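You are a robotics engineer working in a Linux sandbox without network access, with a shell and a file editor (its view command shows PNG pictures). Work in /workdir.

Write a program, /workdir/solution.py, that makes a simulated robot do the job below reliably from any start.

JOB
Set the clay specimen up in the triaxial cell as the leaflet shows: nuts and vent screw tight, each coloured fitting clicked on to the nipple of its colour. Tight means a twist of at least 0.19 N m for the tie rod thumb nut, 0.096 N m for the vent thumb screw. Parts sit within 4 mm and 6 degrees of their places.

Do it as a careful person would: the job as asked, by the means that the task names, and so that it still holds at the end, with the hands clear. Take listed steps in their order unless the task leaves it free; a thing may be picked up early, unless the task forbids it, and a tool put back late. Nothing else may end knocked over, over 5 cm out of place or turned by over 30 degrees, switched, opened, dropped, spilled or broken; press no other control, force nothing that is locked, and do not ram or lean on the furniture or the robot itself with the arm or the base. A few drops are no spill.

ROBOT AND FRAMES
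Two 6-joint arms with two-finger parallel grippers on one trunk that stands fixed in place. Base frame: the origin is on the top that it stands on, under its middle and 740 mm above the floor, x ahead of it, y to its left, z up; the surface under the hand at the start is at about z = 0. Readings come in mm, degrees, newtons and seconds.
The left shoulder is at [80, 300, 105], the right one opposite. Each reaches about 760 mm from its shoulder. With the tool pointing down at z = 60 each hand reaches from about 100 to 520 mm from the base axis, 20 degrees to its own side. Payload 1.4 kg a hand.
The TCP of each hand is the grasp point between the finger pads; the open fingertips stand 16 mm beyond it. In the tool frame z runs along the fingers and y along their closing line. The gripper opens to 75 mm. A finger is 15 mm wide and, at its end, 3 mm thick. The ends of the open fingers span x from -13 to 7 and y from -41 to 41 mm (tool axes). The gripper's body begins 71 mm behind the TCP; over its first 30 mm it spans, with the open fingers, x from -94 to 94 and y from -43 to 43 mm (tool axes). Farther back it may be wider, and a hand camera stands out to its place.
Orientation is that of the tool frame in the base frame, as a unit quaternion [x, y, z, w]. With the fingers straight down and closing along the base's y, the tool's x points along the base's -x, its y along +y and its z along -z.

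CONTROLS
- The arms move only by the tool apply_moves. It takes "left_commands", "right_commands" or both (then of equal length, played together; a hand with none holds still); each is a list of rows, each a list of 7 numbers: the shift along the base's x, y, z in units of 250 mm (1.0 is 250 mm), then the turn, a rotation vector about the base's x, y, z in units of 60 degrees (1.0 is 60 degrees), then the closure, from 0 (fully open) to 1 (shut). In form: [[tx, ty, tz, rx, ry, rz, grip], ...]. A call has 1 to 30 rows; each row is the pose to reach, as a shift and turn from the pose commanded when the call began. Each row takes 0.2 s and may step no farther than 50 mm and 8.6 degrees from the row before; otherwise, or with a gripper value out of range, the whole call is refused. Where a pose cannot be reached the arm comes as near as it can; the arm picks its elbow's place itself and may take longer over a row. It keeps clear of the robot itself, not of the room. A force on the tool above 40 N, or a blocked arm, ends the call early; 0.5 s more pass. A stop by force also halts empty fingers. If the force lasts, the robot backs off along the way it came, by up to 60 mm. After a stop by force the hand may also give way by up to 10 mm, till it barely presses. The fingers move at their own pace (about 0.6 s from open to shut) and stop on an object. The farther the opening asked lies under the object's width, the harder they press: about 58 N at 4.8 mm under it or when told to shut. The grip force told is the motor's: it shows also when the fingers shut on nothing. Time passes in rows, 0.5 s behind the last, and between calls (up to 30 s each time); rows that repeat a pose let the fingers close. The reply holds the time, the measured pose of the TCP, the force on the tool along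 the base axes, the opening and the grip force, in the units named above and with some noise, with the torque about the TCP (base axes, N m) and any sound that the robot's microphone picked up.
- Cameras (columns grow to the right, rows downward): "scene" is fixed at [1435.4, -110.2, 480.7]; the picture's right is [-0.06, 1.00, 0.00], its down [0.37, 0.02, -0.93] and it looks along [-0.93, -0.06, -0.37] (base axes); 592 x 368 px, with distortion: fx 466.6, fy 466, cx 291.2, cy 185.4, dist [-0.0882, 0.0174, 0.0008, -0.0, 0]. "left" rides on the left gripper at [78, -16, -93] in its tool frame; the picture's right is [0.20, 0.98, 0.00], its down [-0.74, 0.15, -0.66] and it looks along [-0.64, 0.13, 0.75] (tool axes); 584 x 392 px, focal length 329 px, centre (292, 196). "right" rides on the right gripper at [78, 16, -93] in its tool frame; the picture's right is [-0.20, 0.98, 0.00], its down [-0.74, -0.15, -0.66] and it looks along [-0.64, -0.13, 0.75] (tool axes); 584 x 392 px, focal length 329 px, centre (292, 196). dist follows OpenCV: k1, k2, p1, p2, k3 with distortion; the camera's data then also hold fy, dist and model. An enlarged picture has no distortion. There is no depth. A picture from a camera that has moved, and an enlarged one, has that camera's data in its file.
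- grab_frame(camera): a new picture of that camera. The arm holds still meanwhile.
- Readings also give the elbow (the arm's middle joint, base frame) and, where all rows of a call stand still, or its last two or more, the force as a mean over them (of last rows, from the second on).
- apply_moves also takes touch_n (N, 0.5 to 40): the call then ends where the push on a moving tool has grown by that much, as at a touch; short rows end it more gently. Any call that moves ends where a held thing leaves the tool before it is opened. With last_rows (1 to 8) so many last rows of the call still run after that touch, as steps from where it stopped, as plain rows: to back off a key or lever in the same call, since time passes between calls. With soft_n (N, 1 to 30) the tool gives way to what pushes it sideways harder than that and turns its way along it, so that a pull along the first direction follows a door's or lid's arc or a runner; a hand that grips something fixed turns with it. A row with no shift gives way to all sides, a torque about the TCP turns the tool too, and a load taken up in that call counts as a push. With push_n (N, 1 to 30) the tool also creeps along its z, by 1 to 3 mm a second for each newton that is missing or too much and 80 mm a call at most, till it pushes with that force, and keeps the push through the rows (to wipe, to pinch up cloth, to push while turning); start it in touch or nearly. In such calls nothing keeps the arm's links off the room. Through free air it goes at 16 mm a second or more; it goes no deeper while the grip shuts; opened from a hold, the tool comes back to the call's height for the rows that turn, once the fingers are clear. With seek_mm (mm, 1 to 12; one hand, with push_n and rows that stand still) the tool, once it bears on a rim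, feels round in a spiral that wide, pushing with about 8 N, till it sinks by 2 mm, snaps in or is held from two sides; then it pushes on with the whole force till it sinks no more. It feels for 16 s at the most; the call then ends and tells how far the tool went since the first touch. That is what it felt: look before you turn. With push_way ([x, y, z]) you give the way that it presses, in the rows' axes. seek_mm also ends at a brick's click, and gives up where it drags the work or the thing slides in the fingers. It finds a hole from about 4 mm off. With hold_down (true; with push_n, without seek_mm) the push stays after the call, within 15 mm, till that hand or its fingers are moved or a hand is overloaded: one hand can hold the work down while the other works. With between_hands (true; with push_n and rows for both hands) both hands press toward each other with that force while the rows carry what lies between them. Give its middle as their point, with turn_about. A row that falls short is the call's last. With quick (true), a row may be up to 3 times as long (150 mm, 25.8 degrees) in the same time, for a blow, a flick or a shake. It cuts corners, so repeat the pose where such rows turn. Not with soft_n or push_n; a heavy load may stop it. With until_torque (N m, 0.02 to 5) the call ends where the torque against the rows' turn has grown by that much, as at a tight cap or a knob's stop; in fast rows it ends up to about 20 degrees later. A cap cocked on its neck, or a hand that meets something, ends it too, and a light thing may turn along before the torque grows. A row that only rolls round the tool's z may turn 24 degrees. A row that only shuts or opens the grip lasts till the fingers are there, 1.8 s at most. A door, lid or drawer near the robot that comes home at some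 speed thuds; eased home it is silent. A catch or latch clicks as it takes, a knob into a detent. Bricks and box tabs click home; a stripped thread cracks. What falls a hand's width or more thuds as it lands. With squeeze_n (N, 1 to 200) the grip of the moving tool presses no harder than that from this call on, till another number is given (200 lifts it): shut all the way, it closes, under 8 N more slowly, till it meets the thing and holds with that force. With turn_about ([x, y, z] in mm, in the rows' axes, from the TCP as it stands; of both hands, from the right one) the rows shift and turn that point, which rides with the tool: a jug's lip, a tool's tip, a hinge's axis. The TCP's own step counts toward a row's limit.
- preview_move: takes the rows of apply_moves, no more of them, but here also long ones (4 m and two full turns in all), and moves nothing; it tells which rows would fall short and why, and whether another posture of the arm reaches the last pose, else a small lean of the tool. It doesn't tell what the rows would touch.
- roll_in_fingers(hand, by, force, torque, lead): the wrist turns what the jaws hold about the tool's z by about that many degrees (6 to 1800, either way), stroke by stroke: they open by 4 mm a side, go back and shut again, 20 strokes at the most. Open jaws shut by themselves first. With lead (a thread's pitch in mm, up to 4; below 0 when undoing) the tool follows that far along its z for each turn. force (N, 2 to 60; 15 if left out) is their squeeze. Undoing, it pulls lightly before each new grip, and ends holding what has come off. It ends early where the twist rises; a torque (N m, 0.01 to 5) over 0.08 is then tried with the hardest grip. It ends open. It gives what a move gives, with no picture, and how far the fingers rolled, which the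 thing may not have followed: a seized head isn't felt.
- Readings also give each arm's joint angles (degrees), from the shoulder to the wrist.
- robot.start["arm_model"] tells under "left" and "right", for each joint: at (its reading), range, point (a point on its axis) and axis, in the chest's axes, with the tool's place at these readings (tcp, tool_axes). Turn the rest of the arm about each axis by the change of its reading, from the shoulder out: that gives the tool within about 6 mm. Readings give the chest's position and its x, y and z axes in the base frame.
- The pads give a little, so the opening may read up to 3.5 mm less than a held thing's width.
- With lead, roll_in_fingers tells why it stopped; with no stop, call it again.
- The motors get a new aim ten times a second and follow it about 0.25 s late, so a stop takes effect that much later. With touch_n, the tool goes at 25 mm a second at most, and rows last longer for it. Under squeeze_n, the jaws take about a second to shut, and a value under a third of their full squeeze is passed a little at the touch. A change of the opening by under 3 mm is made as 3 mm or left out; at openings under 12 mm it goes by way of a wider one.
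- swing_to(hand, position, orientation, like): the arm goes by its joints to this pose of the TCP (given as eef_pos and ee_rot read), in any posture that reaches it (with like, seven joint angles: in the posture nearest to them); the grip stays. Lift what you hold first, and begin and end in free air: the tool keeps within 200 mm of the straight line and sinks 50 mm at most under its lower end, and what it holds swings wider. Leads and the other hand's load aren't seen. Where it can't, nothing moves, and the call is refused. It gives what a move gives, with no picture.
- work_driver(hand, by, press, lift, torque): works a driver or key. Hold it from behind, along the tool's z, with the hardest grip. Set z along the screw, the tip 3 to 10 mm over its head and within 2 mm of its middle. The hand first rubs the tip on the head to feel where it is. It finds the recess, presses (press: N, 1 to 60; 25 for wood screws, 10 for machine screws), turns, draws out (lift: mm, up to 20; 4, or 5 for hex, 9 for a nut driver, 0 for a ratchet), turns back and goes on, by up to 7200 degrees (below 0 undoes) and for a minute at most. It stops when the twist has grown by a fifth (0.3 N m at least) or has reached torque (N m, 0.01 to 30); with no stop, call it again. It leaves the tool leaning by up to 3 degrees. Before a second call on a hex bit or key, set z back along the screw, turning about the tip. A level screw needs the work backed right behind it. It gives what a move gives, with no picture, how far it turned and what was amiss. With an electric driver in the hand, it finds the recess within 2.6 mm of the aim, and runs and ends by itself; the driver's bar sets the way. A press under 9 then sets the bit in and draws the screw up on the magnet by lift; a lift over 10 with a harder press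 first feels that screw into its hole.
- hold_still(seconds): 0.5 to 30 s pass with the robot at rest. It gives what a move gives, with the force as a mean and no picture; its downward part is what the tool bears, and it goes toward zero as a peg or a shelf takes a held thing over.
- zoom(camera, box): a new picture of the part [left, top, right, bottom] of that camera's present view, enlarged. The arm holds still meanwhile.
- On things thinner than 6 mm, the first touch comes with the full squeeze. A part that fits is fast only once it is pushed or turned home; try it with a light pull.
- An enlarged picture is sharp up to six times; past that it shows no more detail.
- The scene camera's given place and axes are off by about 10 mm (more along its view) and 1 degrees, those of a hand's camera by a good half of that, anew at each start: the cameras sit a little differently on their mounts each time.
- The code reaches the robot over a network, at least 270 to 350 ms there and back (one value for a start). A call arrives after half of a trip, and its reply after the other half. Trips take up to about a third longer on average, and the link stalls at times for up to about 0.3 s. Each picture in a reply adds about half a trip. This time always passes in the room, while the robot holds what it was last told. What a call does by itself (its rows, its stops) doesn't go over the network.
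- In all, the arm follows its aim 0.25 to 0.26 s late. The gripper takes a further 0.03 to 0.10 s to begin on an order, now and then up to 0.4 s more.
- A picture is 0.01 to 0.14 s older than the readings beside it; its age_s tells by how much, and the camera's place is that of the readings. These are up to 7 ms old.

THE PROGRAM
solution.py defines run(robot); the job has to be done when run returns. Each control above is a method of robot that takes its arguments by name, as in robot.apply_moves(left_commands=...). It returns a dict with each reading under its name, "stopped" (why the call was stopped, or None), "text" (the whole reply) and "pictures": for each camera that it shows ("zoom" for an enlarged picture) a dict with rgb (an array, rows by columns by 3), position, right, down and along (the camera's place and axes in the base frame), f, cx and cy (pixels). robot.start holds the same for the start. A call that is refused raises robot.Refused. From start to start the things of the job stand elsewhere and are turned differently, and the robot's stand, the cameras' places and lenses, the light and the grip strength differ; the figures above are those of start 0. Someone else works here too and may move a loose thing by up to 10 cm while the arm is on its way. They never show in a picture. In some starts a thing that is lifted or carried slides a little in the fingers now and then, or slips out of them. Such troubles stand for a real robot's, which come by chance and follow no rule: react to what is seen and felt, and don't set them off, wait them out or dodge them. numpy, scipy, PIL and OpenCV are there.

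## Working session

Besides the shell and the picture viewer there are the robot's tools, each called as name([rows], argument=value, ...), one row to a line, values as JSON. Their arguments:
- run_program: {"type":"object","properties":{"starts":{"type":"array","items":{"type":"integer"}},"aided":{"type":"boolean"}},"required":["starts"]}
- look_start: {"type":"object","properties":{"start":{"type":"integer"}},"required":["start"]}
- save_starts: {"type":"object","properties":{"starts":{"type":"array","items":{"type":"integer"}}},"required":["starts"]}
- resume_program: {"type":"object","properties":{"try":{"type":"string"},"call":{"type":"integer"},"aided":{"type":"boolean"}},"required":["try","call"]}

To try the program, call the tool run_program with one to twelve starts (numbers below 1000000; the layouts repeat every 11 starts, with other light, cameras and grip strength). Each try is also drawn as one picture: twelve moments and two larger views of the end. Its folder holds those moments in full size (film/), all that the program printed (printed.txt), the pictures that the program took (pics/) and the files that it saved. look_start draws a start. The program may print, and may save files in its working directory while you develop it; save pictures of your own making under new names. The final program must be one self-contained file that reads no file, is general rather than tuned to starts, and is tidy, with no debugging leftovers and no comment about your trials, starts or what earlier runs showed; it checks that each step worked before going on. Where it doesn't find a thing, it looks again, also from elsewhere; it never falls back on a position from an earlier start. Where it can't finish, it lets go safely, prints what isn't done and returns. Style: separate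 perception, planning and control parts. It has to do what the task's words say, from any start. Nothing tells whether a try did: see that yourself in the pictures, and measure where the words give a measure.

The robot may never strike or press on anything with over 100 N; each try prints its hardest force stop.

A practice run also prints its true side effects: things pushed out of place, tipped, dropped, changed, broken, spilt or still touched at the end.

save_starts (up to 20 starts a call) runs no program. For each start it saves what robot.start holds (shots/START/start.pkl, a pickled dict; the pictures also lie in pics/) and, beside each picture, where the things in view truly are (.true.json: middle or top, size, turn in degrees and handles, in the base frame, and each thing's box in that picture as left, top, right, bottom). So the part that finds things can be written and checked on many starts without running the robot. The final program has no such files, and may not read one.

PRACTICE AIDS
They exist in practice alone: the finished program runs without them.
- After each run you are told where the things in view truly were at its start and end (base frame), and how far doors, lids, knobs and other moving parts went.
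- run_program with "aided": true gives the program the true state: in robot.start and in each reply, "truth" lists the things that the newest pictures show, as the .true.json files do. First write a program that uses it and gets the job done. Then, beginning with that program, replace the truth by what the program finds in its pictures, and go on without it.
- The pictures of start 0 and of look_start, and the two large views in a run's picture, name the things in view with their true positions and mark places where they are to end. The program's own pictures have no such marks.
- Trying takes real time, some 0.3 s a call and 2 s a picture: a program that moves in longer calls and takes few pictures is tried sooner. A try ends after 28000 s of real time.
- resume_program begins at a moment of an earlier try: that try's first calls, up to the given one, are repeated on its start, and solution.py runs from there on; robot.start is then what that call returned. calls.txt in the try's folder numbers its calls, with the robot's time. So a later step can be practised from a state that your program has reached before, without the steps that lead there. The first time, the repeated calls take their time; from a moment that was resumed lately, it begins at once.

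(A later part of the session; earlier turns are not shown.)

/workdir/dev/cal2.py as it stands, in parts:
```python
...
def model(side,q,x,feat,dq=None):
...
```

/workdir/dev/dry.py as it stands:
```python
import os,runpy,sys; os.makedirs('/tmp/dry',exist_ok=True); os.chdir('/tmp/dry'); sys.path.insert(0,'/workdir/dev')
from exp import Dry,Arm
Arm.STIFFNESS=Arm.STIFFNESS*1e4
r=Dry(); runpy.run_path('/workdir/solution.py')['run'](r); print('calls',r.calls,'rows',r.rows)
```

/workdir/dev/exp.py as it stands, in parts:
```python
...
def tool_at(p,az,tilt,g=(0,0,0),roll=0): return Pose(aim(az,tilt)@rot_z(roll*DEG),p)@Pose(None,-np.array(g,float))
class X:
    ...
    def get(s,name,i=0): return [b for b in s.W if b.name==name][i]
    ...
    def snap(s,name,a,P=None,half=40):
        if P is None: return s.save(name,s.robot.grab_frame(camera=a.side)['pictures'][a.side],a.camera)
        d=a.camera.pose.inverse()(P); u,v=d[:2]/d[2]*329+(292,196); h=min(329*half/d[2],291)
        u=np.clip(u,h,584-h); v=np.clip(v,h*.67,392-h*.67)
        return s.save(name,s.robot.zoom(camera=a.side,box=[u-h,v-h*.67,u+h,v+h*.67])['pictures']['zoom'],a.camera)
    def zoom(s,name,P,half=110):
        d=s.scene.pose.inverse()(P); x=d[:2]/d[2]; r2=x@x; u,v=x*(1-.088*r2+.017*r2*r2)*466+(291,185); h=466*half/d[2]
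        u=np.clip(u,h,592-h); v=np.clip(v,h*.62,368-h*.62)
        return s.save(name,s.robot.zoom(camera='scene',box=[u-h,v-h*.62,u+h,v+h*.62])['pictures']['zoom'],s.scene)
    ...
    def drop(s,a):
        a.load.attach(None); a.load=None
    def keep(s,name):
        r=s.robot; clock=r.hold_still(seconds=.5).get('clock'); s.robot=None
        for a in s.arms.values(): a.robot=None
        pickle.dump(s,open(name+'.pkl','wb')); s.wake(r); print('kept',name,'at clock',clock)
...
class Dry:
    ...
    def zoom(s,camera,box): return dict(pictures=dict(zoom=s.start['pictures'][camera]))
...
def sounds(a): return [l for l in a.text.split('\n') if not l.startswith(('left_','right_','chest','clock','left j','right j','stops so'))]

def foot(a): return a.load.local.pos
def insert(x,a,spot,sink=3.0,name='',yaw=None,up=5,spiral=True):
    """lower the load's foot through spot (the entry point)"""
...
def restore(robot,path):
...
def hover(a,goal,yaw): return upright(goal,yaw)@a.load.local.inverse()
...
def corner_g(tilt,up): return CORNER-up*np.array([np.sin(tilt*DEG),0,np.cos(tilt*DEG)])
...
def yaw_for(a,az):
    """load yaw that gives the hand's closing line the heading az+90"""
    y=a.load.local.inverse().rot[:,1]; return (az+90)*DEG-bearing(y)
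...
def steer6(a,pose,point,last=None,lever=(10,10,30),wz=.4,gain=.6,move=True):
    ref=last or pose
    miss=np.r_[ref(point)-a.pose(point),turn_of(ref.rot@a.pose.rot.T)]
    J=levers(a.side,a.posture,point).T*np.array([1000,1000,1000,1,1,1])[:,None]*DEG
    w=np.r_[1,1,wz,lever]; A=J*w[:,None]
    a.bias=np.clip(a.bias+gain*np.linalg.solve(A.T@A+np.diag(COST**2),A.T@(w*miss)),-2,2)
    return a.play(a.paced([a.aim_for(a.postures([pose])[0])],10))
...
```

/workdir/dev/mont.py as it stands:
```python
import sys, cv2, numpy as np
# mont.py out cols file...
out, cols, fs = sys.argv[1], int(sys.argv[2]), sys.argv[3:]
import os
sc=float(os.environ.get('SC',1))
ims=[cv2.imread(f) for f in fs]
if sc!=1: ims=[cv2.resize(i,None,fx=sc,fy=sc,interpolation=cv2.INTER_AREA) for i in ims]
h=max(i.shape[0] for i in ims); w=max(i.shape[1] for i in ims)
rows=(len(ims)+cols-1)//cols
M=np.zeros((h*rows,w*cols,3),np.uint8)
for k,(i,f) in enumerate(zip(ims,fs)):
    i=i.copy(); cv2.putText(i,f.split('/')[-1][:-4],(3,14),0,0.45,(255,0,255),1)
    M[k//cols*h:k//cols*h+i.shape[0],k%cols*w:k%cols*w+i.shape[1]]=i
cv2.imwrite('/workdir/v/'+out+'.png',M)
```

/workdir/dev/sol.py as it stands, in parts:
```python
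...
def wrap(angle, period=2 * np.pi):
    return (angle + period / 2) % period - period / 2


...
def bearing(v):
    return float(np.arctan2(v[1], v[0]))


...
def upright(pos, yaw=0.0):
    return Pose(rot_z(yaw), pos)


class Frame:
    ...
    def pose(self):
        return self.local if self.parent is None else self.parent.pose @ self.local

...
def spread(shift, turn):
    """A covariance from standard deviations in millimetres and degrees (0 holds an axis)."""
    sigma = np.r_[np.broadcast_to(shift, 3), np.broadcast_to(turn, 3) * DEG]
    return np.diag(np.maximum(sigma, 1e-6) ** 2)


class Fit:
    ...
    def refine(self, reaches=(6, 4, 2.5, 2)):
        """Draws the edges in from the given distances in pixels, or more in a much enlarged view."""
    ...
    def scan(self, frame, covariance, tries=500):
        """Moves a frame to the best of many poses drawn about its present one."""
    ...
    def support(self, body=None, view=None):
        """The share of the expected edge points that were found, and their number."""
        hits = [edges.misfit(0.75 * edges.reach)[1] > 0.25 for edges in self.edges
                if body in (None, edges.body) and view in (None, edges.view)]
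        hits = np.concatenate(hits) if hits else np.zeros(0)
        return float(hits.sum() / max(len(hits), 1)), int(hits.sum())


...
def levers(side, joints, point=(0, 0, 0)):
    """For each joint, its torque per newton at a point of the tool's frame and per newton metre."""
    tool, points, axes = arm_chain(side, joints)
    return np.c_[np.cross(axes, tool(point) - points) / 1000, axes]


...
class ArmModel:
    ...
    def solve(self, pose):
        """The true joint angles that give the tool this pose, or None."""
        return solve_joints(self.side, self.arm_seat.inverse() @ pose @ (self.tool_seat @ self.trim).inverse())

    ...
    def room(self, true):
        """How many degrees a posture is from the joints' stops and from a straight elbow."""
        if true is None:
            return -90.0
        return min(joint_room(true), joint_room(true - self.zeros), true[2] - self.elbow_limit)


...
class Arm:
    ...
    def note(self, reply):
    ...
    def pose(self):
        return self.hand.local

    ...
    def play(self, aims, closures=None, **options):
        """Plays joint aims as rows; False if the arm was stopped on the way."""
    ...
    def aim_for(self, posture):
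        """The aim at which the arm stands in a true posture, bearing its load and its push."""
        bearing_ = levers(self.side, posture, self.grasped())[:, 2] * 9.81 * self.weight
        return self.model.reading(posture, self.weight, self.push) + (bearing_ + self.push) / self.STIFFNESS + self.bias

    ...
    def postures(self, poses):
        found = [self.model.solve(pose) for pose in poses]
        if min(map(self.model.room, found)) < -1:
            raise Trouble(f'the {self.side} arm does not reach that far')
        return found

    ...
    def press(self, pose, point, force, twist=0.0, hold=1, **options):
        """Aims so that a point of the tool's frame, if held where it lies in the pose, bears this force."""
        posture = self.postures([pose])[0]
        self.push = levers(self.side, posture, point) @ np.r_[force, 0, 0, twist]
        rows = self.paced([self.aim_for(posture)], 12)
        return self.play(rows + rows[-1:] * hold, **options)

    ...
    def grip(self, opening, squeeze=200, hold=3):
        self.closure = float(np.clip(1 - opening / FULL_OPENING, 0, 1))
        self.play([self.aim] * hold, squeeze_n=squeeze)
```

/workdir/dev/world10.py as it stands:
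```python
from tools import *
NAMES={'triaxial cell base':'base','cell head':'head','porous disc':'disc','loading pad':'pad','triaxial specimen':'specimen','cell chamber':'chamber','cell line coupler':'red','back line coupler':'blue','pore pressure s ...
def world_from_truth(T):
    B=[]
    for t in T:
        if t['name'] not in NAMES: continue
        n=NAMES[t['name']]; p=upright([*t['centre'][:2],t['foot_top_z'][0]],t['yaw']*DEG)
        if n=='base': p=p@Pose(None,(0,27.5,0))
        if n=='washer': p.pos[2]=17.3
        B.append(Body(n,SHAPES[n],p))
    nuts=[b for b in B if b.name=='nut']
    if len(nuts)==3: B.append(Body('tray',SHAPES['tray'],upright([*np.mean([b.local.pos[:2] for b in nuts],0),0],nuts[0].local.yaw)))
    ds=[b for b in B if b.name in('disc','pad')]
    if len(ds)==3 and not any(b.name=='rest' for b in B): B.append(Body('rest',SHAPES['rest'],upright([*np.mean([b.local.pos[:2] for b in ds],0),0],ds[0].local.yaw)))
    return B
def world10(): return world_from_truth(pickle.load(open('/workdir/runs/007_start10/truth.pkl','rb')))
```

resume_program(try="047_start10", call=887)

```text
start 10: the program ran to its end; ended at 1425 s after 44 calls; force stops 0; side effects: tx base is still touched; picture: runs/048_start10/film.png
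truly, at the start (base frame, mm): triaxial cell base middle [409.0, -94.0, 99.0], turned 145.0 degrees; porous disc middle [815.0, -264.0, 20.0], turned 128.0 degrees; porous disc middle [772.0, -209.0, 20.0], turned 128.0 degrees; triaxial specimen middle [648.0, -73.0, 38.0], turned 166.0 degrees; loading pad middle [729.0, -154.0, 24.0], turned 128.0 degrees; cell chamber middle [545.0, -268.0, 71.0], turned 119.0 degrees; cell head middle [668.0, -375.0, 18.0], turned 141.0 degrees; loading ram middle [123.0, 129.0, 53.0], turned 121.0 degrees; tie rod thumb nut middle [217.0, -26.0, 16.0], turned 121.0 degrees; tie rod thumb nut middle [186.0, 25.0, 16.0], turned 121.0 degrees; tie rod thumb nut middle [155.0, 76.0, 16.0], turned 121.0 degrees; vent thumb screw middle [183.0, 166.0, 35.0], turned 121.0 degrees; cell line coupler middle [400.0, 222.0, 17.0], turned 120.0 degrees; back line coupler middle [493.0, 89.0, 17.0], turned 119.0 degrees; pore pressure sensor middle [453.0, 174.0, 25.0], turned 161.0 degrees; leaflet middle [466.0, -519.0, 133.0], turned 124.0 degrees
truly, at the end (base frame, mm): triaxial cell base middle [408.0, -94.0, 99.0], turned 145.0 degrees; porous disc middle [393.0, -117.0, 42.0], turned -168.0 degrees; porous disc middle [394.0, -118.0, 126.0], turned 175.0 degrees; triaxial specimen middle [391.0, -118.0, 84.0], turned 113.0 degrees; loading pad middle [393.0, -117.0, 138.0], turned 176.0 degrees; cell chamber middle [392.0, -117.0, 93.0], turned 152.0 degrees; cell head middle [392.0, -116.0, 182.0], turned 145.0 degrees; tie rod washer middle [359.0, -164.0, 179.0], turned 91.0 degrees; loading ram middle [123.0, 128.0, 53.0], turned 123.0 degrees; tie rod thumb nut middle [155.0, 76.0, 16.0], turned 121.0 degrees; vent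 thumb screw middle [183.0, 165.0, 35.0], turned 121.0 degrees; cell line coupler middle [494.0, -64.0, 44.0], turned 86.0 degrees; back line coupler middle [452.0, -34.0, 44.0], turned 110.0 degrees; pore pressure sensor middle [409.0, -3.0, 52.0], turned 141.0 degrees; fittings rack middle [200.0, 68.0, 19.0], turned 121.0 degrees; leaflet middle [466.0, -519.0, 133.0], turned 124.0 degrees
 0.0 -0.93 0.0  []
cw  [ -8.5   0.7   1.3 -24.   43.1] [-0.6  0.6 -0.8  0.3 -0.4  0.2] -0.03 -0.77 0.0  []
  open [-17.1 -14.5   1.6 -24.4  44.5] [-0.8  0.5  0.2 -5.4 -2.   1. ] 0.04 4.16 35.7  []
  back [-1.9  1.1 -1.5 64.7 45. ] [-0.5  1.2 -2.   1.8 -0.9 -0.7] -0.04 -1.71 36.0  []
  grip [-1.3  1.2 -0.8 65.2 45.5] [-0.3  1.3 -2.   1.9 -0.3 -0.1] 0.12 0.03 7.2  []
cw  [  0.1   1.2  -0.3 -24.3  45.6] [-0.5  1.1 -0.4  2.4 -1.7  0.6] 0.04 1.49 7.2  []
  open [ -0.6   1.8  -3.  -24.4  44.9] [-0.4 -0.3 -0.2  0.1 -0.1  0.4] 0.04 -0.73 36.3  []
  back [-2.6  0.9 -3.7 64.8 45.4] [-0.4  1.7 -2.7  2.4 -0.5 -0.5] -0.07 -2.25 36.3  []
  grip [-1.2  1.2 -3.2 65.  45.5] [-0.3  1.3 -2.3  2.2 -0.3 -0.3] 0.06 0.18 7.2  []
cw  [ -0.4   1.5  -2.6 -24.6  45.3] [-0.5  0.8 -0.1  1.9 -1.8  0.2] 0.05 0.67 7.2  []
  open [  0.2   0.9  -3.3 -24.9  45.5] [-0.5 -0.1 -0.3  0.3 -0.7 -0.1] -0.02 0.17 36.3  []
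  back [-1.6  1.6 -5.7 64.9 45.3] [-0.4  1.3 -2.2  2.1 -0.5 -0.5] 0.0 -2.08 36.3  []
  grip [-0.9  1.7 -5.1 65.2 45.5] [-0.2  1.  -1.8  1.8 -0.1 -0.1] 0.09 -0.41 7.2  []
cw  [  0.3   1.   -4.3 -24.5  45.2] [-0.3  0.8 -0.   2.  -1.4  0.5] 0.06 1.54 7.2  []
  open [ -1.8   0.8  -7.7 -24.7  44.6] [-0.4 -0.2 -0.3 -0.2 -0.  -0. ] 0.02 -1.33 36.3  []
  back [-1.8  1.  -8.  64.9 45.2] [-0.4  1.3 -2.3  2.1 -0.6 -0.4] -0.03 -1.15 36.3  []
  grip [-0.8  0.9 -7.1 65.1 45.4] [-0.2  1.2 -2.1  2.1 -0.3 -0.1] 0.09 -0.58 7.5  []
cw  [  1.2   0.6  -6.2 -24.8  45.6] [-0.4  0.7 -0.   2.1 -2.   0.2] 0.05 0.57 7.2  []
  open [ -0.3   1.1  -7.5 -24.7  45.4] [-0.6 -0.1 -0.4  0.3 -0.6  0. ] 0.05 -0.46 36.3  []
  back [-1.6  0.6 -9.9 64.7 45.1] [-0.4  1.2 -2.1  2.  -0.7 -0.6] -0.06 -2.25 36.3  []
  grip [-0.8  1.  -8.8 64.9 45.3] [-0.3  1.1 -1.9  1.9 -0.5 -0.3] 0.1 -0.38 7.5  []
cw  [  2.   -0.1  -7.9 -25.2  45.5] [-0.2  0.4  0.3  1.8 -1.9 -0. ] 0.05 0.35 7.2  []
  open [  1.6   0.6  -8.8 -25.1  45.3] [-0.2 -0.3 -0.   0.3 -0.4 -0.1] 0.04 0.47 36.3  []
  back [ -1.5   1.1 -11.4  64.8  45.1] [-0.5  1.3 -2.2  2.1 -0.8 -0.5] -0.02 -1.56 36.3  []
  grip [ -0.7   1.5 -10.7  64.8  45.4] [-0.4  1.1 -1.9  2.1 -0.4 -0.6] 0.13 -0.1 7.5  []
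cw  [  2.    0.2  -9.6 -24.9  45.6] [-0.2  0.7  0.   2.3 -1.9  0.3] 0.03 1.02 7.2  []
  open [  0.4   0.7 -11.6 -25.   45.4] [-0.5 -0.3 -0.2  0.2 -0.8 -0.1] 0.04 -0.75 36.3  []
  back [ -1.6   1.3 -12.4  64.9  45.3] [-0.4  1.2 -2.1  2.  -0.5 -0.5] -0.02 -2.56 36.3  []
  grip [ -0.6   1.7 -11.7  64.8  45.7] [-0.2  1.2 -2.   2.2 -0.1 -0.7] 0.03 0.46 7.5  []
kept s25 at clock 1425.1
```

```bash
cd /workdir; head -8 runs/048_start10/printed.txt; tail -12 runs/047_start10/printed.txt; ls runs/048_start10 runs/048_start10/film; python3 dev/mont.py m 3 runs/047_start10/z1.png runs/047_start10/e1.png runs/047_start10/n0_h.png runs/048_start10/e0.png runs/048_start10/e3.png runs/048_start10/e7.png
```

```text
g [ 2.26  1.82 13.01] [ 3.02  0.   12.22]
[-0.8  0.5 10.8 64.4 46.2] [-0.3  1.1 -1.1  0.6  0.  -0.3] -0.01 2.8 25.5  []
cw  [ -3.3  -3.5  11.8 -24.7  45.6] [-0.4  1.2  0.2  0.7 -2.3  0.5] 0.02 4.06 25.5  []
  open [ -2.1  -1.5  10.5 -24.9  45.3] [-0.5  0.1 -0.5 -0.3 -0.8  0. ] 0.04 0.13 35.4  ['heard: thud']
  back [-1.4  1.3  8.8 64.8 45.4] [-0.5  1.6 -2.6  2.5 -0.7 -0.6] -0.04 -1.8 35.4  []
  grip [-1.7  1.   8.8 65.2 45.2] [-0.3  1.1 -1.9  1.6 -0.3 -0. ] 0.0 -0.93 0.0  []
cw  [ -8.5   0.7   1.3 -24.   43.1] [-0.6  0.6 -0.8  0.3 -0.4  0.2] -0.03 -0.77 0.0  []
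  open [-17.1 -14.5   1.6 -24.4  44.5] [-0.8  0.5  0.2 -5.4 -2.   1. ] 0.04 4.16 35.7  []
  look picknut13 nut [-2.19 -0.69 -0.   -0.   -0.   -0.  ] sd [0.14 0.18 0.  ] ['0.92/246', '0.91/78']
at nut pos [185.99  16.9   29.22] err [ 0.5  -0.47 -0.55] [-0.06 -1.1  -0.35] lag [-0.65 -0.48 -0.58  1.25 -1.13  0.09] F [ 0.4 -0.6 -1.1] T [ 0.   -0.02 -0.04] w 39.9 0.2 
gripped pos [185.74  16.8   29.13] err [ 0.25 -0.58 -0.64] [-0.09 -1.07 -0.33] lag [-0.69 -0.47 -0.58  1.18 -1.12  0.07] F [-0.09 -0.28 -0.21] T [ 0.06 -0.02 -0.02] w 25.8 16.1 
lifted pos [184.26  14.29  60.58] err [-1.48 -2.5  -3.55] [-0.49 -0.53 -0.06] lag [-0.57 -0.21 -1.04  0.74 -0.9   0.11] F [-0.25 -0.18 -1.5 ] T [0.04 0.02 0.08] w 25.5 16.8 
  in hand n0i [ 1.47 -0.33 -1.25  3.79  1.57  0.  ] 0.99/185
  look n0 hand [ 0.14 -1.32 -0.62 -0.39 -0.12  0.36] sd [0.03 0.04 0.05] ['0.71/40', '0.91/64', '1.00/46']
  look n0 hand [-0.38 -0.09  0.25  0.01  0.06  0.19] sd [0.11 0.1  0.17] ['0.71/40', '0.91/64', '1.00/46']
  look n0 nut [ 0.73  1.23  0.52 -3.02 -2.69  0.  ] sd [0.09 0.1  0.03] ['0.84/142', '0.90/62', '0.96/82']
[[ 0.8  0.9  0.5  0.1  0.7  0.  -0.8 -0.2 -0.7 -0.6 -0.7 -0.6 -0.6]
 [-0.7 -0.2 -0.1 -0.2 -0.3 -0.3  0.3  0.1  0.6  0.5  0.6  0.6  0.6]
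 [ 5.3  5.6  5.4  4.2  3.2  1.6  0.6 -0.1  0.1 -0.1 -0.2 -0.2 -0.2]]
kept s24 at clock 1301.7
runs/048_start10:
calls.txt
e0.png
e3.png
e7.png
film
film.png
log.pkl
pics
printed.txt
s25.pkl
solution.py

runs/048_start10/film:
00_1240s.png
01_1240s.png
02_1307s.png
03_1307s.png
04_1307s.png
05_1307s.png
06_1378s.png
07_1378s.png
08_1378s.png
09_1378s.png
10_1425s.png
11_1425s.png
```

View /workdir/v/m.png

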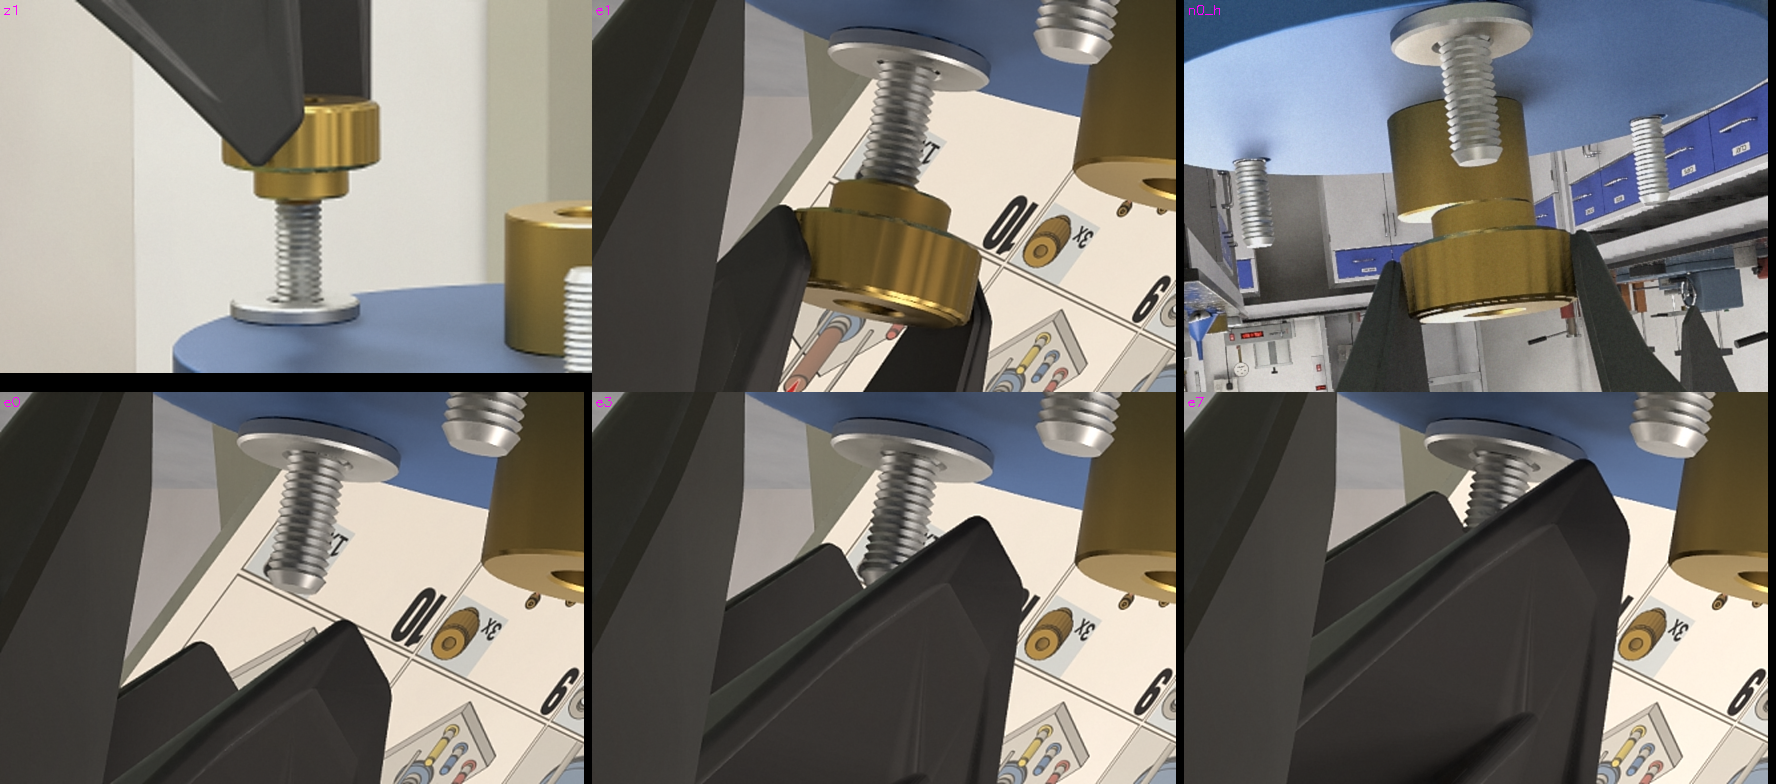

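```bash
cd /workdir; cat >> dev/exp.py <<'EOF'
def arc(a,centre,az0,az1,tilt,g,force=0,step=6,hold=2,**k):
    n=int(abs(az1-az0)/step)+1; aims=[]; a.bias[:]=0
    for az in np.linspace(az0,az1,n+1)[1:]:
        q=a.postures([tool_at(centre,az,tilt,g)])[0]; a.push=levers(a.side,q,g)@np.r_[0,0,-force,0,0,0]; aims.append(a.aim_for(q))
    return a.play(aims+aims[-1:]*hold,**k)
def state(a,g,centre):
    y=a.pose.rot[:,1]; return np.r_[a.pose(g)-centre,wrap(bearing(y)-np.pi/2)/DEG,np.arccos(-a.pose.rot[2,2])/DEG].round(1),a.lag.round(1),a.torque[2],a.force[2],a.opening,a.stopped or '',sounds(a)
EOF
cat > solution.py <<'EOF'
import sys; sys.path.insert(0,'/workdir/dev')
from exp import *
def run(robot):
    x=restore(robot,'047_start10/s24'); a=x.R; e=x.L; base=x.get('base')
    spot=base.pose((*RODS[0],198)); n=a.load; P=foot(a); print('lean',n.pose.lean/DEG,n.pose.axis,a.bias)
    G=lambda az,h=0: hover(a,spot+UP*h,yaw_for(a,az))
    print(*state(a,P,spot)); a.bias[:]=0
    for f in (2,4,7,2):
        a.press(G(65),P,(0,0,-f),hold=2); print('press',f,*state(a,P,spot))
    x.zoom('z0',spot,50); x.snap('e0',e,spot,40)
    last=G(65)
    for az in range(60,-30,-5):
        T=G(az); q=a.postures([T])[0]; a.push=levers(a.side,q,P)@np.r_[0,0,-3,0,0,0]
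        steer6(a,T,P,last,(8,8,0),wz=0); last=T; print(az,*state(a,P,spot))
    x.zoom('z1',spot,50); x.snap('e1',e,spot,40)
    a.bias[:]=0; a.press(G(-25),P,(0,0,2.5),hold=2); print('pull',*state(a,P,spot))
    x.zoom('z2',spot,50); x.snap('e2',e,spot,40)
EOF
python3 dev/dry.py | tail -3
```

```text
-25 [ -0.   -0.   -0.2 -25.   45.1] [-0.  0. -0.  0. -0. -0.] 0.0 0.6 0.0  ['']
pull [  0.   -0.4  -0.1 -25.1  45.2] [-0.  0. -0.  0. -0. -0.] 0.0 0.6 0.0  ['']
calls 23 rows 69
```

resume_program(try="047_start10", call=887)

```text
start 10: the program ran to its end; ended at 1347 s after 29 calls; force stops 0; side effects: tx nut1 is still touched; picture: runs/049_start10/film.png
truly, at the start (base frame, mm): triaxial cell base middle [409.0, -94.0, 99.0], turned 145.0 degrees; porous disc middle [815.0, -264.0, 20.0], turned 128.0 degrees; porous disc middle [772.0, -209.0, 20.0], turned 128.0 degrees; triaxial specimen middle [648.0, -73.0, 38.0], turned 166.0 degrees; loading pad middle [729.0, -154.0, 24.0], turned 128.0 degrees; cell chamber middle [545.0, -268.0, 71.0], turned 119.0 degrees; cell head middle [668.0, -375.0, 18.0], turned 141.0 degrees; loading ram middle [123.0, 129.0, 53.0], turned 121.0 degrees; tie rod thumb nut middle [217.0, -26.0, 16.0], turned 121.0 degrees; tie rod thumb nut middle [186.0, 25.0, 16.0], turned 121.0 degrees; tie rod thumb nut middle [155.0, 76.0, 16.0], turned 121.0 degrees; vent thumb screw middle [183.0, 166.0, 35.0], turned 121.0 degrees; cell line coupler middle [400.0, 222.0, 17.0], turned 120.0 degrees; back line coupler middle [493.0, 89.0, 17.0], turned 119.0 degrees; pore pressure sensor middle [453.0, 174.0, 25.0], turned 161.0 degrees; leaflet middle [466.0, -519.0, 133.0], turned 124.0 degrees
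truly, at the end (base frame, mm): triaxial cell base middle [408.0, -94.0, 99.0], turned 145.0 degrees; porous disc middle [393.0, -117.0, 42.0], turned -168.0 degrees; porous disc middle [394.0, -118.0, 126.0], turned 175.0 degrees; triaxial specimen middle [391.0, -118.0, 84.0], turned 113.0 degrees; loading pad middle [393.0, -117.0, 138.0], turned 176.0 degrees; cell chamber middle [392.0, -117.0, 93.0], turned 152.0 degrees; cell head middle [392.0, -116.0, 182.0], turned 145.0 degrees; tie rod washer middle [359.0, -165.0, 179.0], turned 92.0 degrees; loading ram middle [123.0, 128.0, 53.0], turned 123.0 degrees; tie rod thumb nut middle [364.0, -167.0, 210.0], turned 23.0 degrees; tie rod thumb nut middle [155.0, 76.0, 16.0], turned 121.0 degrees; vent thumb screw middle [183.0, 165.0, 35.0], turned 121.0 degrees; cell line coupler middle [494.0, -64.0, 44.0], turned 86.0 degrees; back line coupler middle [452.0, -34.0, 44.0], turned 110.0 degrees; pore pressure sensor middle [409.0, -3.0, 52.0], turned 141.0 degrees; fittings rack middle [200.0, 68.0, 19.0], turned 121.0 degrees
lean 1.023547801567929 [-0.01 -0.01  1.  ] [-0.44  0.14 -0.73 -0.11 -0.26  0.48]
[-0.6  0.6 -0.2 64.4 46.2] [-0.3  1.1 -1.1  0.6  0.  -0.3] -0.01 2.8 25.5  []
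press 2 [ 1.9  0.3  0.7 64.7 46.3] [-0.2  1.7 -1.3  3.5  0.4 -0.3] -0.06 2.1 25.5  []
press 4 [ 2.2  0.7  0.7 64.8 46.2] [-0.2  2.  -0.6  4.6  1.1 -0.2] 0.0 5.07 25.5  []
press 7 [ 2.6  0.7  1.3 64.9 46.4] [-0.3  2.8  0.   6.5  2.1 -0.1] -0.03 9.29 25.5  []
press 2 [ 2.1  0.2  0.3 65.  46.1] [-0.2  1.6 -1.2  3.4  0.4  0.1] 0.0 0.93 25.5  []
60 [ 2.   0.7  0.6 60.1 46.3] [-0.1  1.6 -0.6  4.1  0.9  0.4] 0.01 5.3 25.5  []
55 [ 1.9 -0.5  0.5 54.6 46.1] [-0.1  1.5 -0.4  4.3  0.5  0.2] -0.02 7.6 25.5  []
50 [ 1.4 -0.4  0.4 49.3 46. ] [-0.2  1.5 -0.3  4.5 -0.1  0.1] 0.02 4.3 25.5  []
45 [ 0.9 -0.5  0.2 44.5 45.9] [-0.3  1.5 -0.2  4.5 -0.4  0.5] -0.03 4.6 25.5  []
40 [ 0.6 -0.8  0.5 39.3 46. ] [-0.3  1.6 -0.2  4.6 -0.8  0.5] 0.01 5.2 25.5  []
35 [ 0.2 -0.9  0.5 34.2 45.8] [-0.3  1.4  0.1  4.3 -1.   0.5] 0.03 6.1 25.5  []
30 [-0.1 -1.1  0.5 29.1 45.9] [-0.2  1.5 -0.   4.3 -1.2  0.5] 0.02 6.6 25.5  []
25 [-0.5 -1.2  0.4 24.  46. ] [-0.4  1.6 -0.2  4.3 -2.   0.6] 0.03 1.9 25.5  []
20 [-0.7 -1.4  0.3 19.  46. ] [-0.3  1.6 -0.1  4.  -2.   0.6] -0.01 0.7 25.5  []
15 [-1.3 -1.2  0.6 13.9 46.2] [-0.4  1.8 -0.3  3.9 -2.4  0.6] 0.04 5.3 25.5  []
10 [-1.8 -1.   0.6  8.9 46.1] [-0.4  1.7 -0.2  3.3 -2.5  0.4] 0.05 5.1 25.5  []
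5 [-1.9 -0.8  0.4  4.3 45.8] [-0.3  1.5  0.   2.6 -2.3  0.7] 0.07 3.2 25.5  []
0 [-2.  -0.5  0.4 -0.4 45.7] [-0.4  1.4  0.1  2.  -2.3  1. ] 0.02 3.3 25.5  []
-5 [-2.  -0.2  0.4 -5.7 45.6] [-0.5  1.1  0.4  1.2 -2.5  0.5] 0.03 2.4 25.5  []
-10 [ -1.5  -0.2   0.2 -10.7  45.7] [-0.4  1.2  0.1  1.  -2.3  0.5] 0.0 3.9 25.5  []
-15 [ -1.6   0.6   0.6 -15.1  45.7] [-0.4  1.4  0.   0.8 -2.   1. ] -0.01 4.1 25.5  []
-20 [ -0.5   0.7   0.7 -20.2  45.9] [-0.4  1.6 -0.4  1.  -1.9  0.8] 0.0 3.0 25.5  []
-25 [ -0.7   0.7   0.8 -25.2  45.7] [-0.4  1.5 -0.3  0.5 -1.8  0.7] 0.02 2.1 25.5  []
pull [  2.   -0.4   2.4 -25.3  46.5] [-0.4 -0.3 -0.8 -0.1 -0.  -0.1] 0.02 -1.57 25.5  []
```

```bash
cd /workdir; R=runs/049_start10; python3 dev/mont.py m 3 $R/z0.png $R/z1.png $R/z2.png $R/e0.png $R/e1.png $R/e2.png
```

```text
(no output)
```

View /workdir/v/m.png

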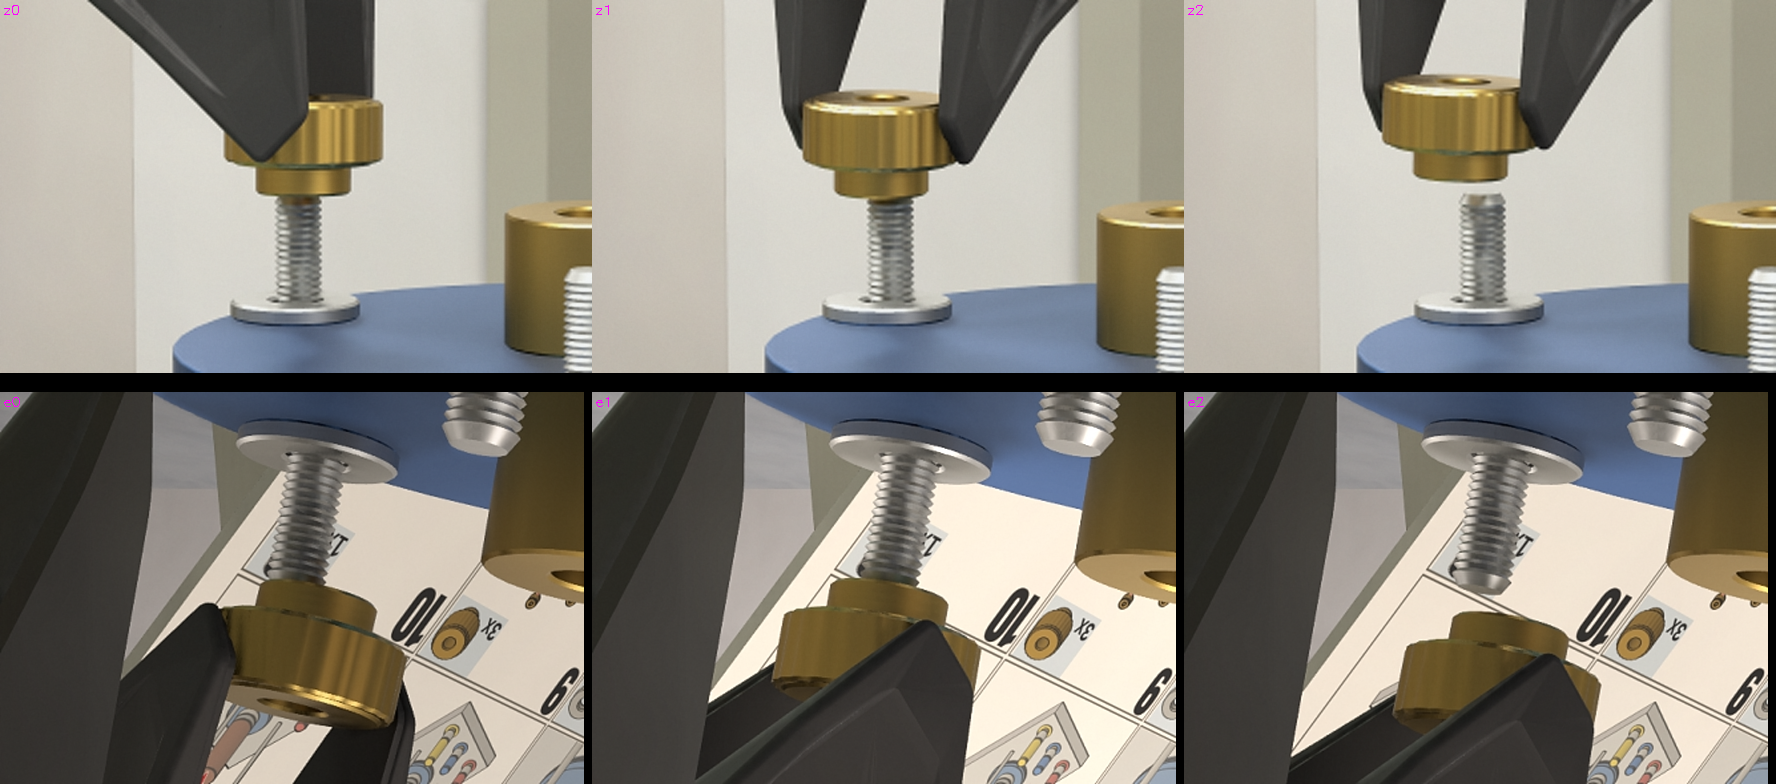

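```bash
cd /workdir; cat > solution.py <<'EOF'
import sys; sys.path.insert(0,'/workdir/dev')
from exp import *
def run(robot):
    x=restore(robot,'047_start10/s24'); a=x.R; e=x.L; base=x.get('base')
    spot=base.pose((*RODS[0],198)); n=a.load; P=foot(a); print('lean',n.pose.lean/DEG,n.pose.axis,a.bias)
    G=lambda az,h=0: hover(a,spot+UP*h,yaw_for(a,az))
    print(*state(a,P,spot)); last=G(65)
    def step(az,f,h=0):
        nonlocal last
        T=G(az,h); q=a.postures([T])[0]; a.push=levers(a.side,q,P)@np.r_[0,0,-f,0,0,0]
        steer6(a,T,P,last,(8,8,0),wz=0); last=T; print(az,f,*state(a,P,spot))
    for f,h in ((.5,-3),(1,-2),(2,-1),(3,0),(4,0),(6,0),(4,0)): step(65,f,h)
    x.zoom('z0',spot,50); x.snap('e0',e,spot,40)
    for az in range(60,-30,-5): step(az,4)
    x.zoom('z1',spot,50); x.snap('e1',e,spot,40)
    for f in(2,0,-1,-2.5): step(-25,f)
    x.zoom('z2',spot,50); x.snap('e2',e,spot,40)
EOF
python3 dev/dry.py | tail -1
```

```text
calls 29 rows 65
```

resume_program(try="047_start10", call=887)

```text
start 10: the program ran to its end; ended at 1349 s after 35 calls; force stops 0; side effects: tx nut1 is still touched; picture: runs/050_start10/film.png
truly, at the start (base frame, mm): triaxial cell base middle [409.0, -94.0, 99.0], turned 145.0 degrees; porous disc middle [815.0, -264.0, 20.0], turned 128.0 degrees; porous disc middle [772.0, -209.0, 20.0], turned 128.0 degrees; triaxial specimen middle [648.0, -73.0, 38.0], turned 166.0 degrees; loading pad middle [729.0, -154.0, 24.0], turned 128.0 degrees; cell chamber middle [545.0, -268.0, 71.0], turned 119.0 degrees; cell head middle [668.0, -375.0, 18.0], turned 141.0 degrees; loading ram middle [123.0, 129.0, 53.0], turned 121.0 degrees; tie rod thumb nut middle [217.0, -26.0, 16.0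], turned 121.0 degrees; tie rod thumb nut middle [186.0, 25.0, 16.0], turned 121.0 degrees; tie rod thumb nut middle [155.0, 76.0, 16.0], turned 121.0 degrees; vent thumb screw middle [183.0, 166.0, 35.0], turned 121.0 degrees; cell line coupler middle [400.0, 222.0, 17.0], turned 120.0 degrees; back line coupler middle [493.0, 89.0, 17.0], turned 119.0 degrees; pore pressure sensor middle [453.0, 174.0, 25.0], turned 161.0 degrees; leaflet middle [466.0, -519.0, 133.0], turned 124.0 degrees
truly, at the end (base frame, mm): triaxial cell base middle [408.0, -94.0, 99.0], turned 145.0 degrees; porous disc middle [393.0, -117.0, 42.0], turned -168.0 degrees; porous disc middle [394.0, -118.0, 126.0], turned 175.0 degrees; triaxial specimen middle [391.0, -118.0, 84.0], turned 113.0 degrees; loading pad middle [393.0, -117.0, 138.0], turned 176.0 degrees; cell chamber middle [392.0, -117.0, 93.0], turned 152.0 degrees; cell head middle [392.0, -116.0, 182.0], turned 145.0 degrees; tie rod washer middle [359.0, -165.0, 179.0], turned 92.0 degrees; loading ram middle [123.0, 128.0, 53.0], turned 123.0 degrees; tie rod thumb nut middle [359.0, -164.0, 195.0], turned 22.0 degrees; tie rod thumb nut middle [155.0, 76.0, 16.0], turned 121.0 degrees; vent thumb screw middle [183.0, 165.0, 35.0], turned 121.0 degrees; cell line coupler middle [494.0, -64.0, 44.0], turned 86.0 degrees; back line coupler middle [452.0, -34.0, 44.0], turned 110.0 degrees; pore pressure sensor middle [409.0, -3.0, 52.0], turned 141.0 degrees; fittings rack middle [200.0, 68.0, 19.0], turned 121.0 degrees
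0.3  1.1 -1.1  0.6  0.  -0.3] -0.01 2.8 25.5  []
65 0.5 [ 1.6  1.   0.4 64.6 46.7] [-0.4  1.5 -1.9  2.2  0.3 -0.1] 0.01 -0.5 25.5  []
65 1 [ 1.7  0.8  0.3 64.5 46.6] [-0.3  1.5 -1.8  2.7  0.5 -0. ] 0.03 -0.3 25.5  []
65 2 [ 1.7  0.8  0.3 64.3 46.4] [-0.3  1.6 -1.5  3.5  0.9 -0.2] 0.03 2.5 25.5  []
65 3 [ 1.8  0.6  0.6 64.3 46.3] [-0.3  1.8 -1.3  4.4  1.3  0. ] -0.01 3.2 25.5  []
65 4 [ 2.   0.7  0.5 64.2 46.3] [-0.5  1.9 -1.   5.2  1.6 -0.1] 0.03 1.8 25.5  []
65 6 [ 2.3  0.3  0.9 64.1 46.1] [-0.4  2.1 -0.1  6.3  2.3 -0.1] 0.05 6.4 25.5  []
65 4 [ 1.7  0.1  0.4 63.8 46. ] [-0.6  2.  -1.   5.8  1.3 -0.3] 0.06 1.9 25.5  []
60 4 [ 1.1 -0.8  0.3 58.8 46. ] [-0.4  1.8 -0.7  5.7  1.3  0.1] 0.07 5.0 25.5  []
55 4 [ 0.6 -1.2  0.4 54.1 45.8] [-0.3  1.6 -0.3  5.5  1.1  0.5] -0.01 3.7 25.5  []
50 4 [ 0.2 -1.5  0.5 48.9 45.6] [-0.2  1.5 -0.1  5.3  0.7  0.4] 0.02 1.6 25.5  []
45 4 [-0.1 -1.6  0.3 44.  45.4] [-0.2  1.3  0.2  5.   0.2  0.6] 0.04 5.7 25.5  []
40 4 [-0.8 -1.3  0.5 38.9 45.4] [-0.3  1.5  0.1  5.  -0.4  0.5] 0.06 5.8 25.5  []
35 4 [-1.1 -1.2  0.5 33.9 45.3] [-0.3  1.4  0.2  4.7 -0.6  0.5] 0.06 6.0 25.5  []
30 4 [-1.3 -1.1  0.6 29.3 45.5] [-0.4  1.6  0.1  4.6 -0.9  0.9] 0.08 5.2 25.5  []
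25 4 [-1.5 -0.9  0.8 24.2 45.5] [-0.3  1.6  0.   4.4 -1.1  0.7] 0.02 4.8 25.5  []
20 4 [-1.7 -0.8  0.8 19.  45.4] [-0.5  1.5  0.2  3.8 -1.6  0.5] 0.05 2.7 25.5  []
15 4 [-2.1 -0.5  0.8 14.  45.4] [-0.6  1.6  0.2  3.4 -1.9  0.3] 0.03 2.9 25.5  []
10 4 [-2.1 -0.8  0.8  9.3 45.3] [-0.3  1.6  0.1  3.  -1.4  0.5] 0.0 3.6 25.5  []
5 4 [-2.5 -0.1  0.9  4.4 45.4] [-0.6  1.6  0.1  2.4 -1.7  0.5] 0.05 2.3 25.5  []
0 4 [-1.4 -1.   0.9 -0.7 45.3] [-0.4  1.4  0.2  1.8 -1.7  0.5] -0.01 6.1 25.5  []
-5 4 [ -1.6   1.3 -10.2  -5.2  43.8] [-0.3  0.4 -0.7  1.8 -1.1  0.5] 0.01 -1.7 25.8  []
-10 4 [ -1.4   1.8 -10.1 -10.4  44.1] [-0.5  0.6 -1.   1.7 -1.2  0.2] 0.05 -0.9 25.5  []
-15 4 [ -1.4   1.8 -10.3 -15.5  43.8] [-0.4  0.3 -0.7  1.  -0.7 -0.1] 0.05 -0.5 25.5  []
-20 4 [ -0.8   1.2 -10.1 -20.6  43.9] [-0.3  0.4 -0.8  0.8 -0.5 -0.1] -0.01 -2.5 25.5  []
-25 4 [ -1.1   2.3 -10.  -25.5  43.6] [-0.3  0.3 -0.6  0.3  0.  -0.1] 0.04 -2.8 25.5  []
-25 2 [ -1.3   2.7 -10.4 -25.6  43.4] [-0.3 -0.2 -1.1 -0.4  1.5 -0.4] 0.03 -1.9 25.5  []
-25 0 [ -1.9   3.2 -10.9 -25.6  43.5] [-0.6 -0.5 -1.7 -1.   2.8 -0.7] 0.02 -2.0 25.5  []
-25 -1 [ -1.7   3.  -11.1 -25.5  43.4] [-0.4 -0.8 -1.9 -1.3  3.8 -0.7] 0.02 -10.3 25.5  []
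-25 -2.5 [ -1.6   3.3 -11.9 -25.7  43.3] [-0.6 -1.3 -2.2 -2.   4.5 -1.1] 0.03 -11.1 25.8  []
```

```bash
cd /workdir; cat > solution.py <<'EOF'
import sys; sys.path.insert(0,'/workdir/dev')
from exp import *
def run(robot):
    x=restore(robot,'047_start10/s24'); a=x.R; e=x.L; base=x.get('base'); a.note(robot.start)
    spot=base.pose((*RODS[0],198)); n=a.load; P=foot(a)
    G=lambda az,h=0: hover(a,spot+UP*h,yaw_for(a,az))
    print(*state(a,P,spot)); last=G(65)
    def step(az,f,h=0,say=True):
        nonlocal last
        T=G(az,h); q=a.postures([T])[0]; a.push=levers(a.side,q,P)@np.r_[0,0,-f,0,0,0]
        steer6(a,T,P,last,(8,8,0),wz=0); last=T
        if say: print(az,f,*state(a,P,spot))
    for f,h in ((.5,-3),(1,-2),(2,-1),(3,0),(4,0),(6,0),(4,0)): step(65,f,h,False)
    for az in range(60,-30,-5):
        step(az,4,0,False)
        if a.pose(P)[2]<spot[2]-4: break
    print(az,*state(a,P,spot)); x.zoom('z0',spot,50); x.snap('e0',e,spot,40)
    a.bias[:]=0; spot=np.r_[a.pose(P)[:2],spot[2]]; last=G(az,-10)
    for h,f in((-11,1),(-12,2),(-13,3),(-14,4),(-15,4)):
        a.press(G(az,h),P,(0,0,-f)); print(h,f,*state(a,P,spot))
    x.zoom('z1',spot,50); x.snap('e1',e,spot,40)
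    a.press(G(az,a.pose(P)[2]-198),P,(0,0,0)); a.grip(36,20,2); print('open',*state(a,P,spot))
    x.zoom('z2',spot,50); x.snap('e2',e,spot,40); x.keep('s25')
EOF
python3 dev/dry.py | tail -1
```

```text
calls 32 rows 79
```

resume_program(try="047_start10", call=887)

```text
start 10: the program ran to its end; ended at 1351 s after 35 calls; force stops 0; side effects: none; picture: runs/051_start10/film.png
truly, at the start (base frame, mm): triaxial cell base middle [409.0, -94.0, 99.0], turned 145.0 degrees; porous disc middle [815.0, -264.0, 20.0], turned 128.0 degrees; porous disc middle [772.0, -209.0, 20.0], turned 128.0 degrees; triaxial specimen middle [648.0, -73.0, 38.0], turned 166.0 degrees; loading pad middle [729.0, -154.0, 24.0], turned 128.0 degrees; cell chamber middle [545.0, -268.0, 71.0], turned 119.0 degrees; cell head middle [668.0, -375.0, 18.0], turned 141.0 degrees; loading ram middle [123.0, 129.0, 53.0], turned 121.0 degrees; tie rod thumb nut middle [217.0, -26.0, 16.0], turned 121.0 degrees; tie rod thumb nut middle [186.0, 25.0, 16.0], turned 121.0 degrees; tie rod thumb nut middle [155.0, 76.0, 16.0], turned 121.0 degrees; vent thumb screw middle [183.0, 166.0, 35.0], turned 121.0 degrees; cell line coupler middle [400.0, 222.0, 17.0], turned 120.0 degrees; back line coupler middle [493.0, 89.0, 17.0], turned 119.0 degrees; pore pressure sensor middle [453.0, 174.0, 25.0], turned 161.0 degrees; leaflet middle [466.0, -519.0, 133.0], turned 124.0 degrees
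truly, at the end (base frame, mm): triaxial cell base middle [408.0, -94.0, 99.0], turned 145.0 degrees; porous disc middle [393.0, -117.0, 42.0], turned -168.0 degrees; porous disc middle [394.0, -118.0, 126.0], turned 175.0 degrees; triaxial specimen middle [391.0, -118.0, 84.0], turned 113.0 degrees; loading pad middle [393.0, -117.0, 138.0], turned 176.0 degrees; cell chamber middle [392.0, -117.0, 93.0], turned 152.0 degrees; cell head middle [392.0, -116.0, 182.0], turned 145.0 degrees; tie rod washer middle [359.0, -165.0, 179.0], turned 92.0 degrees; loading ram middle [123.0, 128.0, 53.0], turned 123.0 degrees; tie rod thumb nut middle [359.0, -164.0, 195.0], turned 42.0 degrees; tie rod thumb nut middle [155.0, 76.0, 16.0], turned 121.0 degrees; vent thumb screw middle [183.0, 165.0, 35.0], turned 121.0 degrees; cell line coupler middle [494.0, -64.0, 44.0], turned 86.0 degrees; back line coupler middle [452.0, -34.0, 44.0], turned 110.0 degrees; pore pressure sensor middle [409.0, -3.0, 52.0], turned 141.0 degrees; fittings rack middle [200.0, 68.0, 19.0], turned 121.0 degrees
[ 1.5  0.7  0.3 64.6 46.7] [-0.3  1.4 -1.5  1.5 -0.  -0.1] -0.01 1.1 25.5  []
-5 [ -1.5   1.4 -10.4  -5.1  43.9] [-0.3  0.6 -1.   1.9 -0.8  0.6] 0.06 0.8 25.5  []
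-11 1 [ -0.6   0.6 -11.2  -5.   45.6] [-0.5  0.4 -0.1  0.9 -0.8 -0.1] 0.02 2.9 25.5  []
-12 2 [ -0.2   0.1 -10.9  -5.2  45.9] [-0.5  0.8  0.1  1.7 -1.4 -0.1] -0.01 3.7 25.5  []
-13 3 [  0.2  -0.1 -10.4  -5.2  46.1] [-0.4  1.1  0.5  2.2 -1.8 -0. ] 0.04 3.9 25.5  []
-14 4 [  0.3  -0.4 -10.1  -5.2  46.2] [-0.5  1.3  1.   2.7 -2.3  0. ] -0.01 7.4 25.5  []
-15 4 [  0.2  -0.1 -10.1  -5.2  46.4] [-0.6  1.4  1.1  2.7 -2.3  0. ] 0.0 7.6 25.5  []
open [ -0.6   0.5 -11.2  -5.1  45.9] [-0.5  0.4 -0.9  0.7 -0.8 -0.2] 0.01 -0.52 35.7  []
kept s25 at clock 1350.4
```

```bash
cd /workdir; cat > solution.py <<'EOF'
import sys; sys.path.insert(0,'/workdir/dev')
from exp import *
def nut_z(x,e,n,name):
    v=x.snap(name,e,n.pose.pos,45); v.frame=e.camera; v.screens=x.R.fingers+e.fingers
    if isinstance(x.robot,Dry): return
    c=spread((.3,.3,2),0); f=Fit([(v,[n])],{n:c},[]); f.scan(n,c); f.refine(); print('  nut',n.pose.pos,'%.2f/%d'%f.support())
def run(robot):
    x=restore(robot,'051_start10/s25'); a=x.R; e=x.L; base=x.get('base'); a.note(robot.start)
    spot=base.pose((*RODS[0],187)); n=a.load; g=corner_g(46,4.5); x.drop(a); n.local=upright(spot)
    print([ (az,round(a.model.room(a.model.solve(tool_at(spot+UP*11,az,46,g))),1)) for az in range(-60,80,10)])
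    hi,lo=55,-40; az=-5
    for k in range(26):
        c=np.r_[spot[:2],n.pose.pos[2]+11]
        arc(a,c,az,hi,46,g,0,8,1); s0=state(a,g,c)
        a.grip(0,20,4); s1=state(a,g,c)
        arc(a,c,hi,lo,46,g,2,8,1); s2=state(a,g,c); a.press(tool_at(c,lo,46,g),g,(0,0,0),hold=0); a.grip(36,20,2); az=lo
        print(k,s0[0][:3],s1[4],'cw',*s2)
        if k%3==0: nut_z(x,e,n,f'e{k}')
        if abs(s2[0][3]-lo)>3: break
    x.keep('s26')
EOF
python3 dev/dry.py | head -2
```

```text
[(-60, -21.3), (-50, -9.9), (-40, 1.8), (-30, 12.8), (-20, 22.4), (-10, 29.9), (0, 35.4), (10, 38.9), (20, 40.6), (30, 40.6), (40, 38.9), (50, 35.5), (60, 30.0), (70, 22.3)]
0 [ 0.3 -0.6  0.1] 0.0 cw [  0.2  -0.4  -0.1 -40.1  46. ] [-0.  0.  0. -0.  0. -0.] 0.0 0.6 0.0  ['']
```

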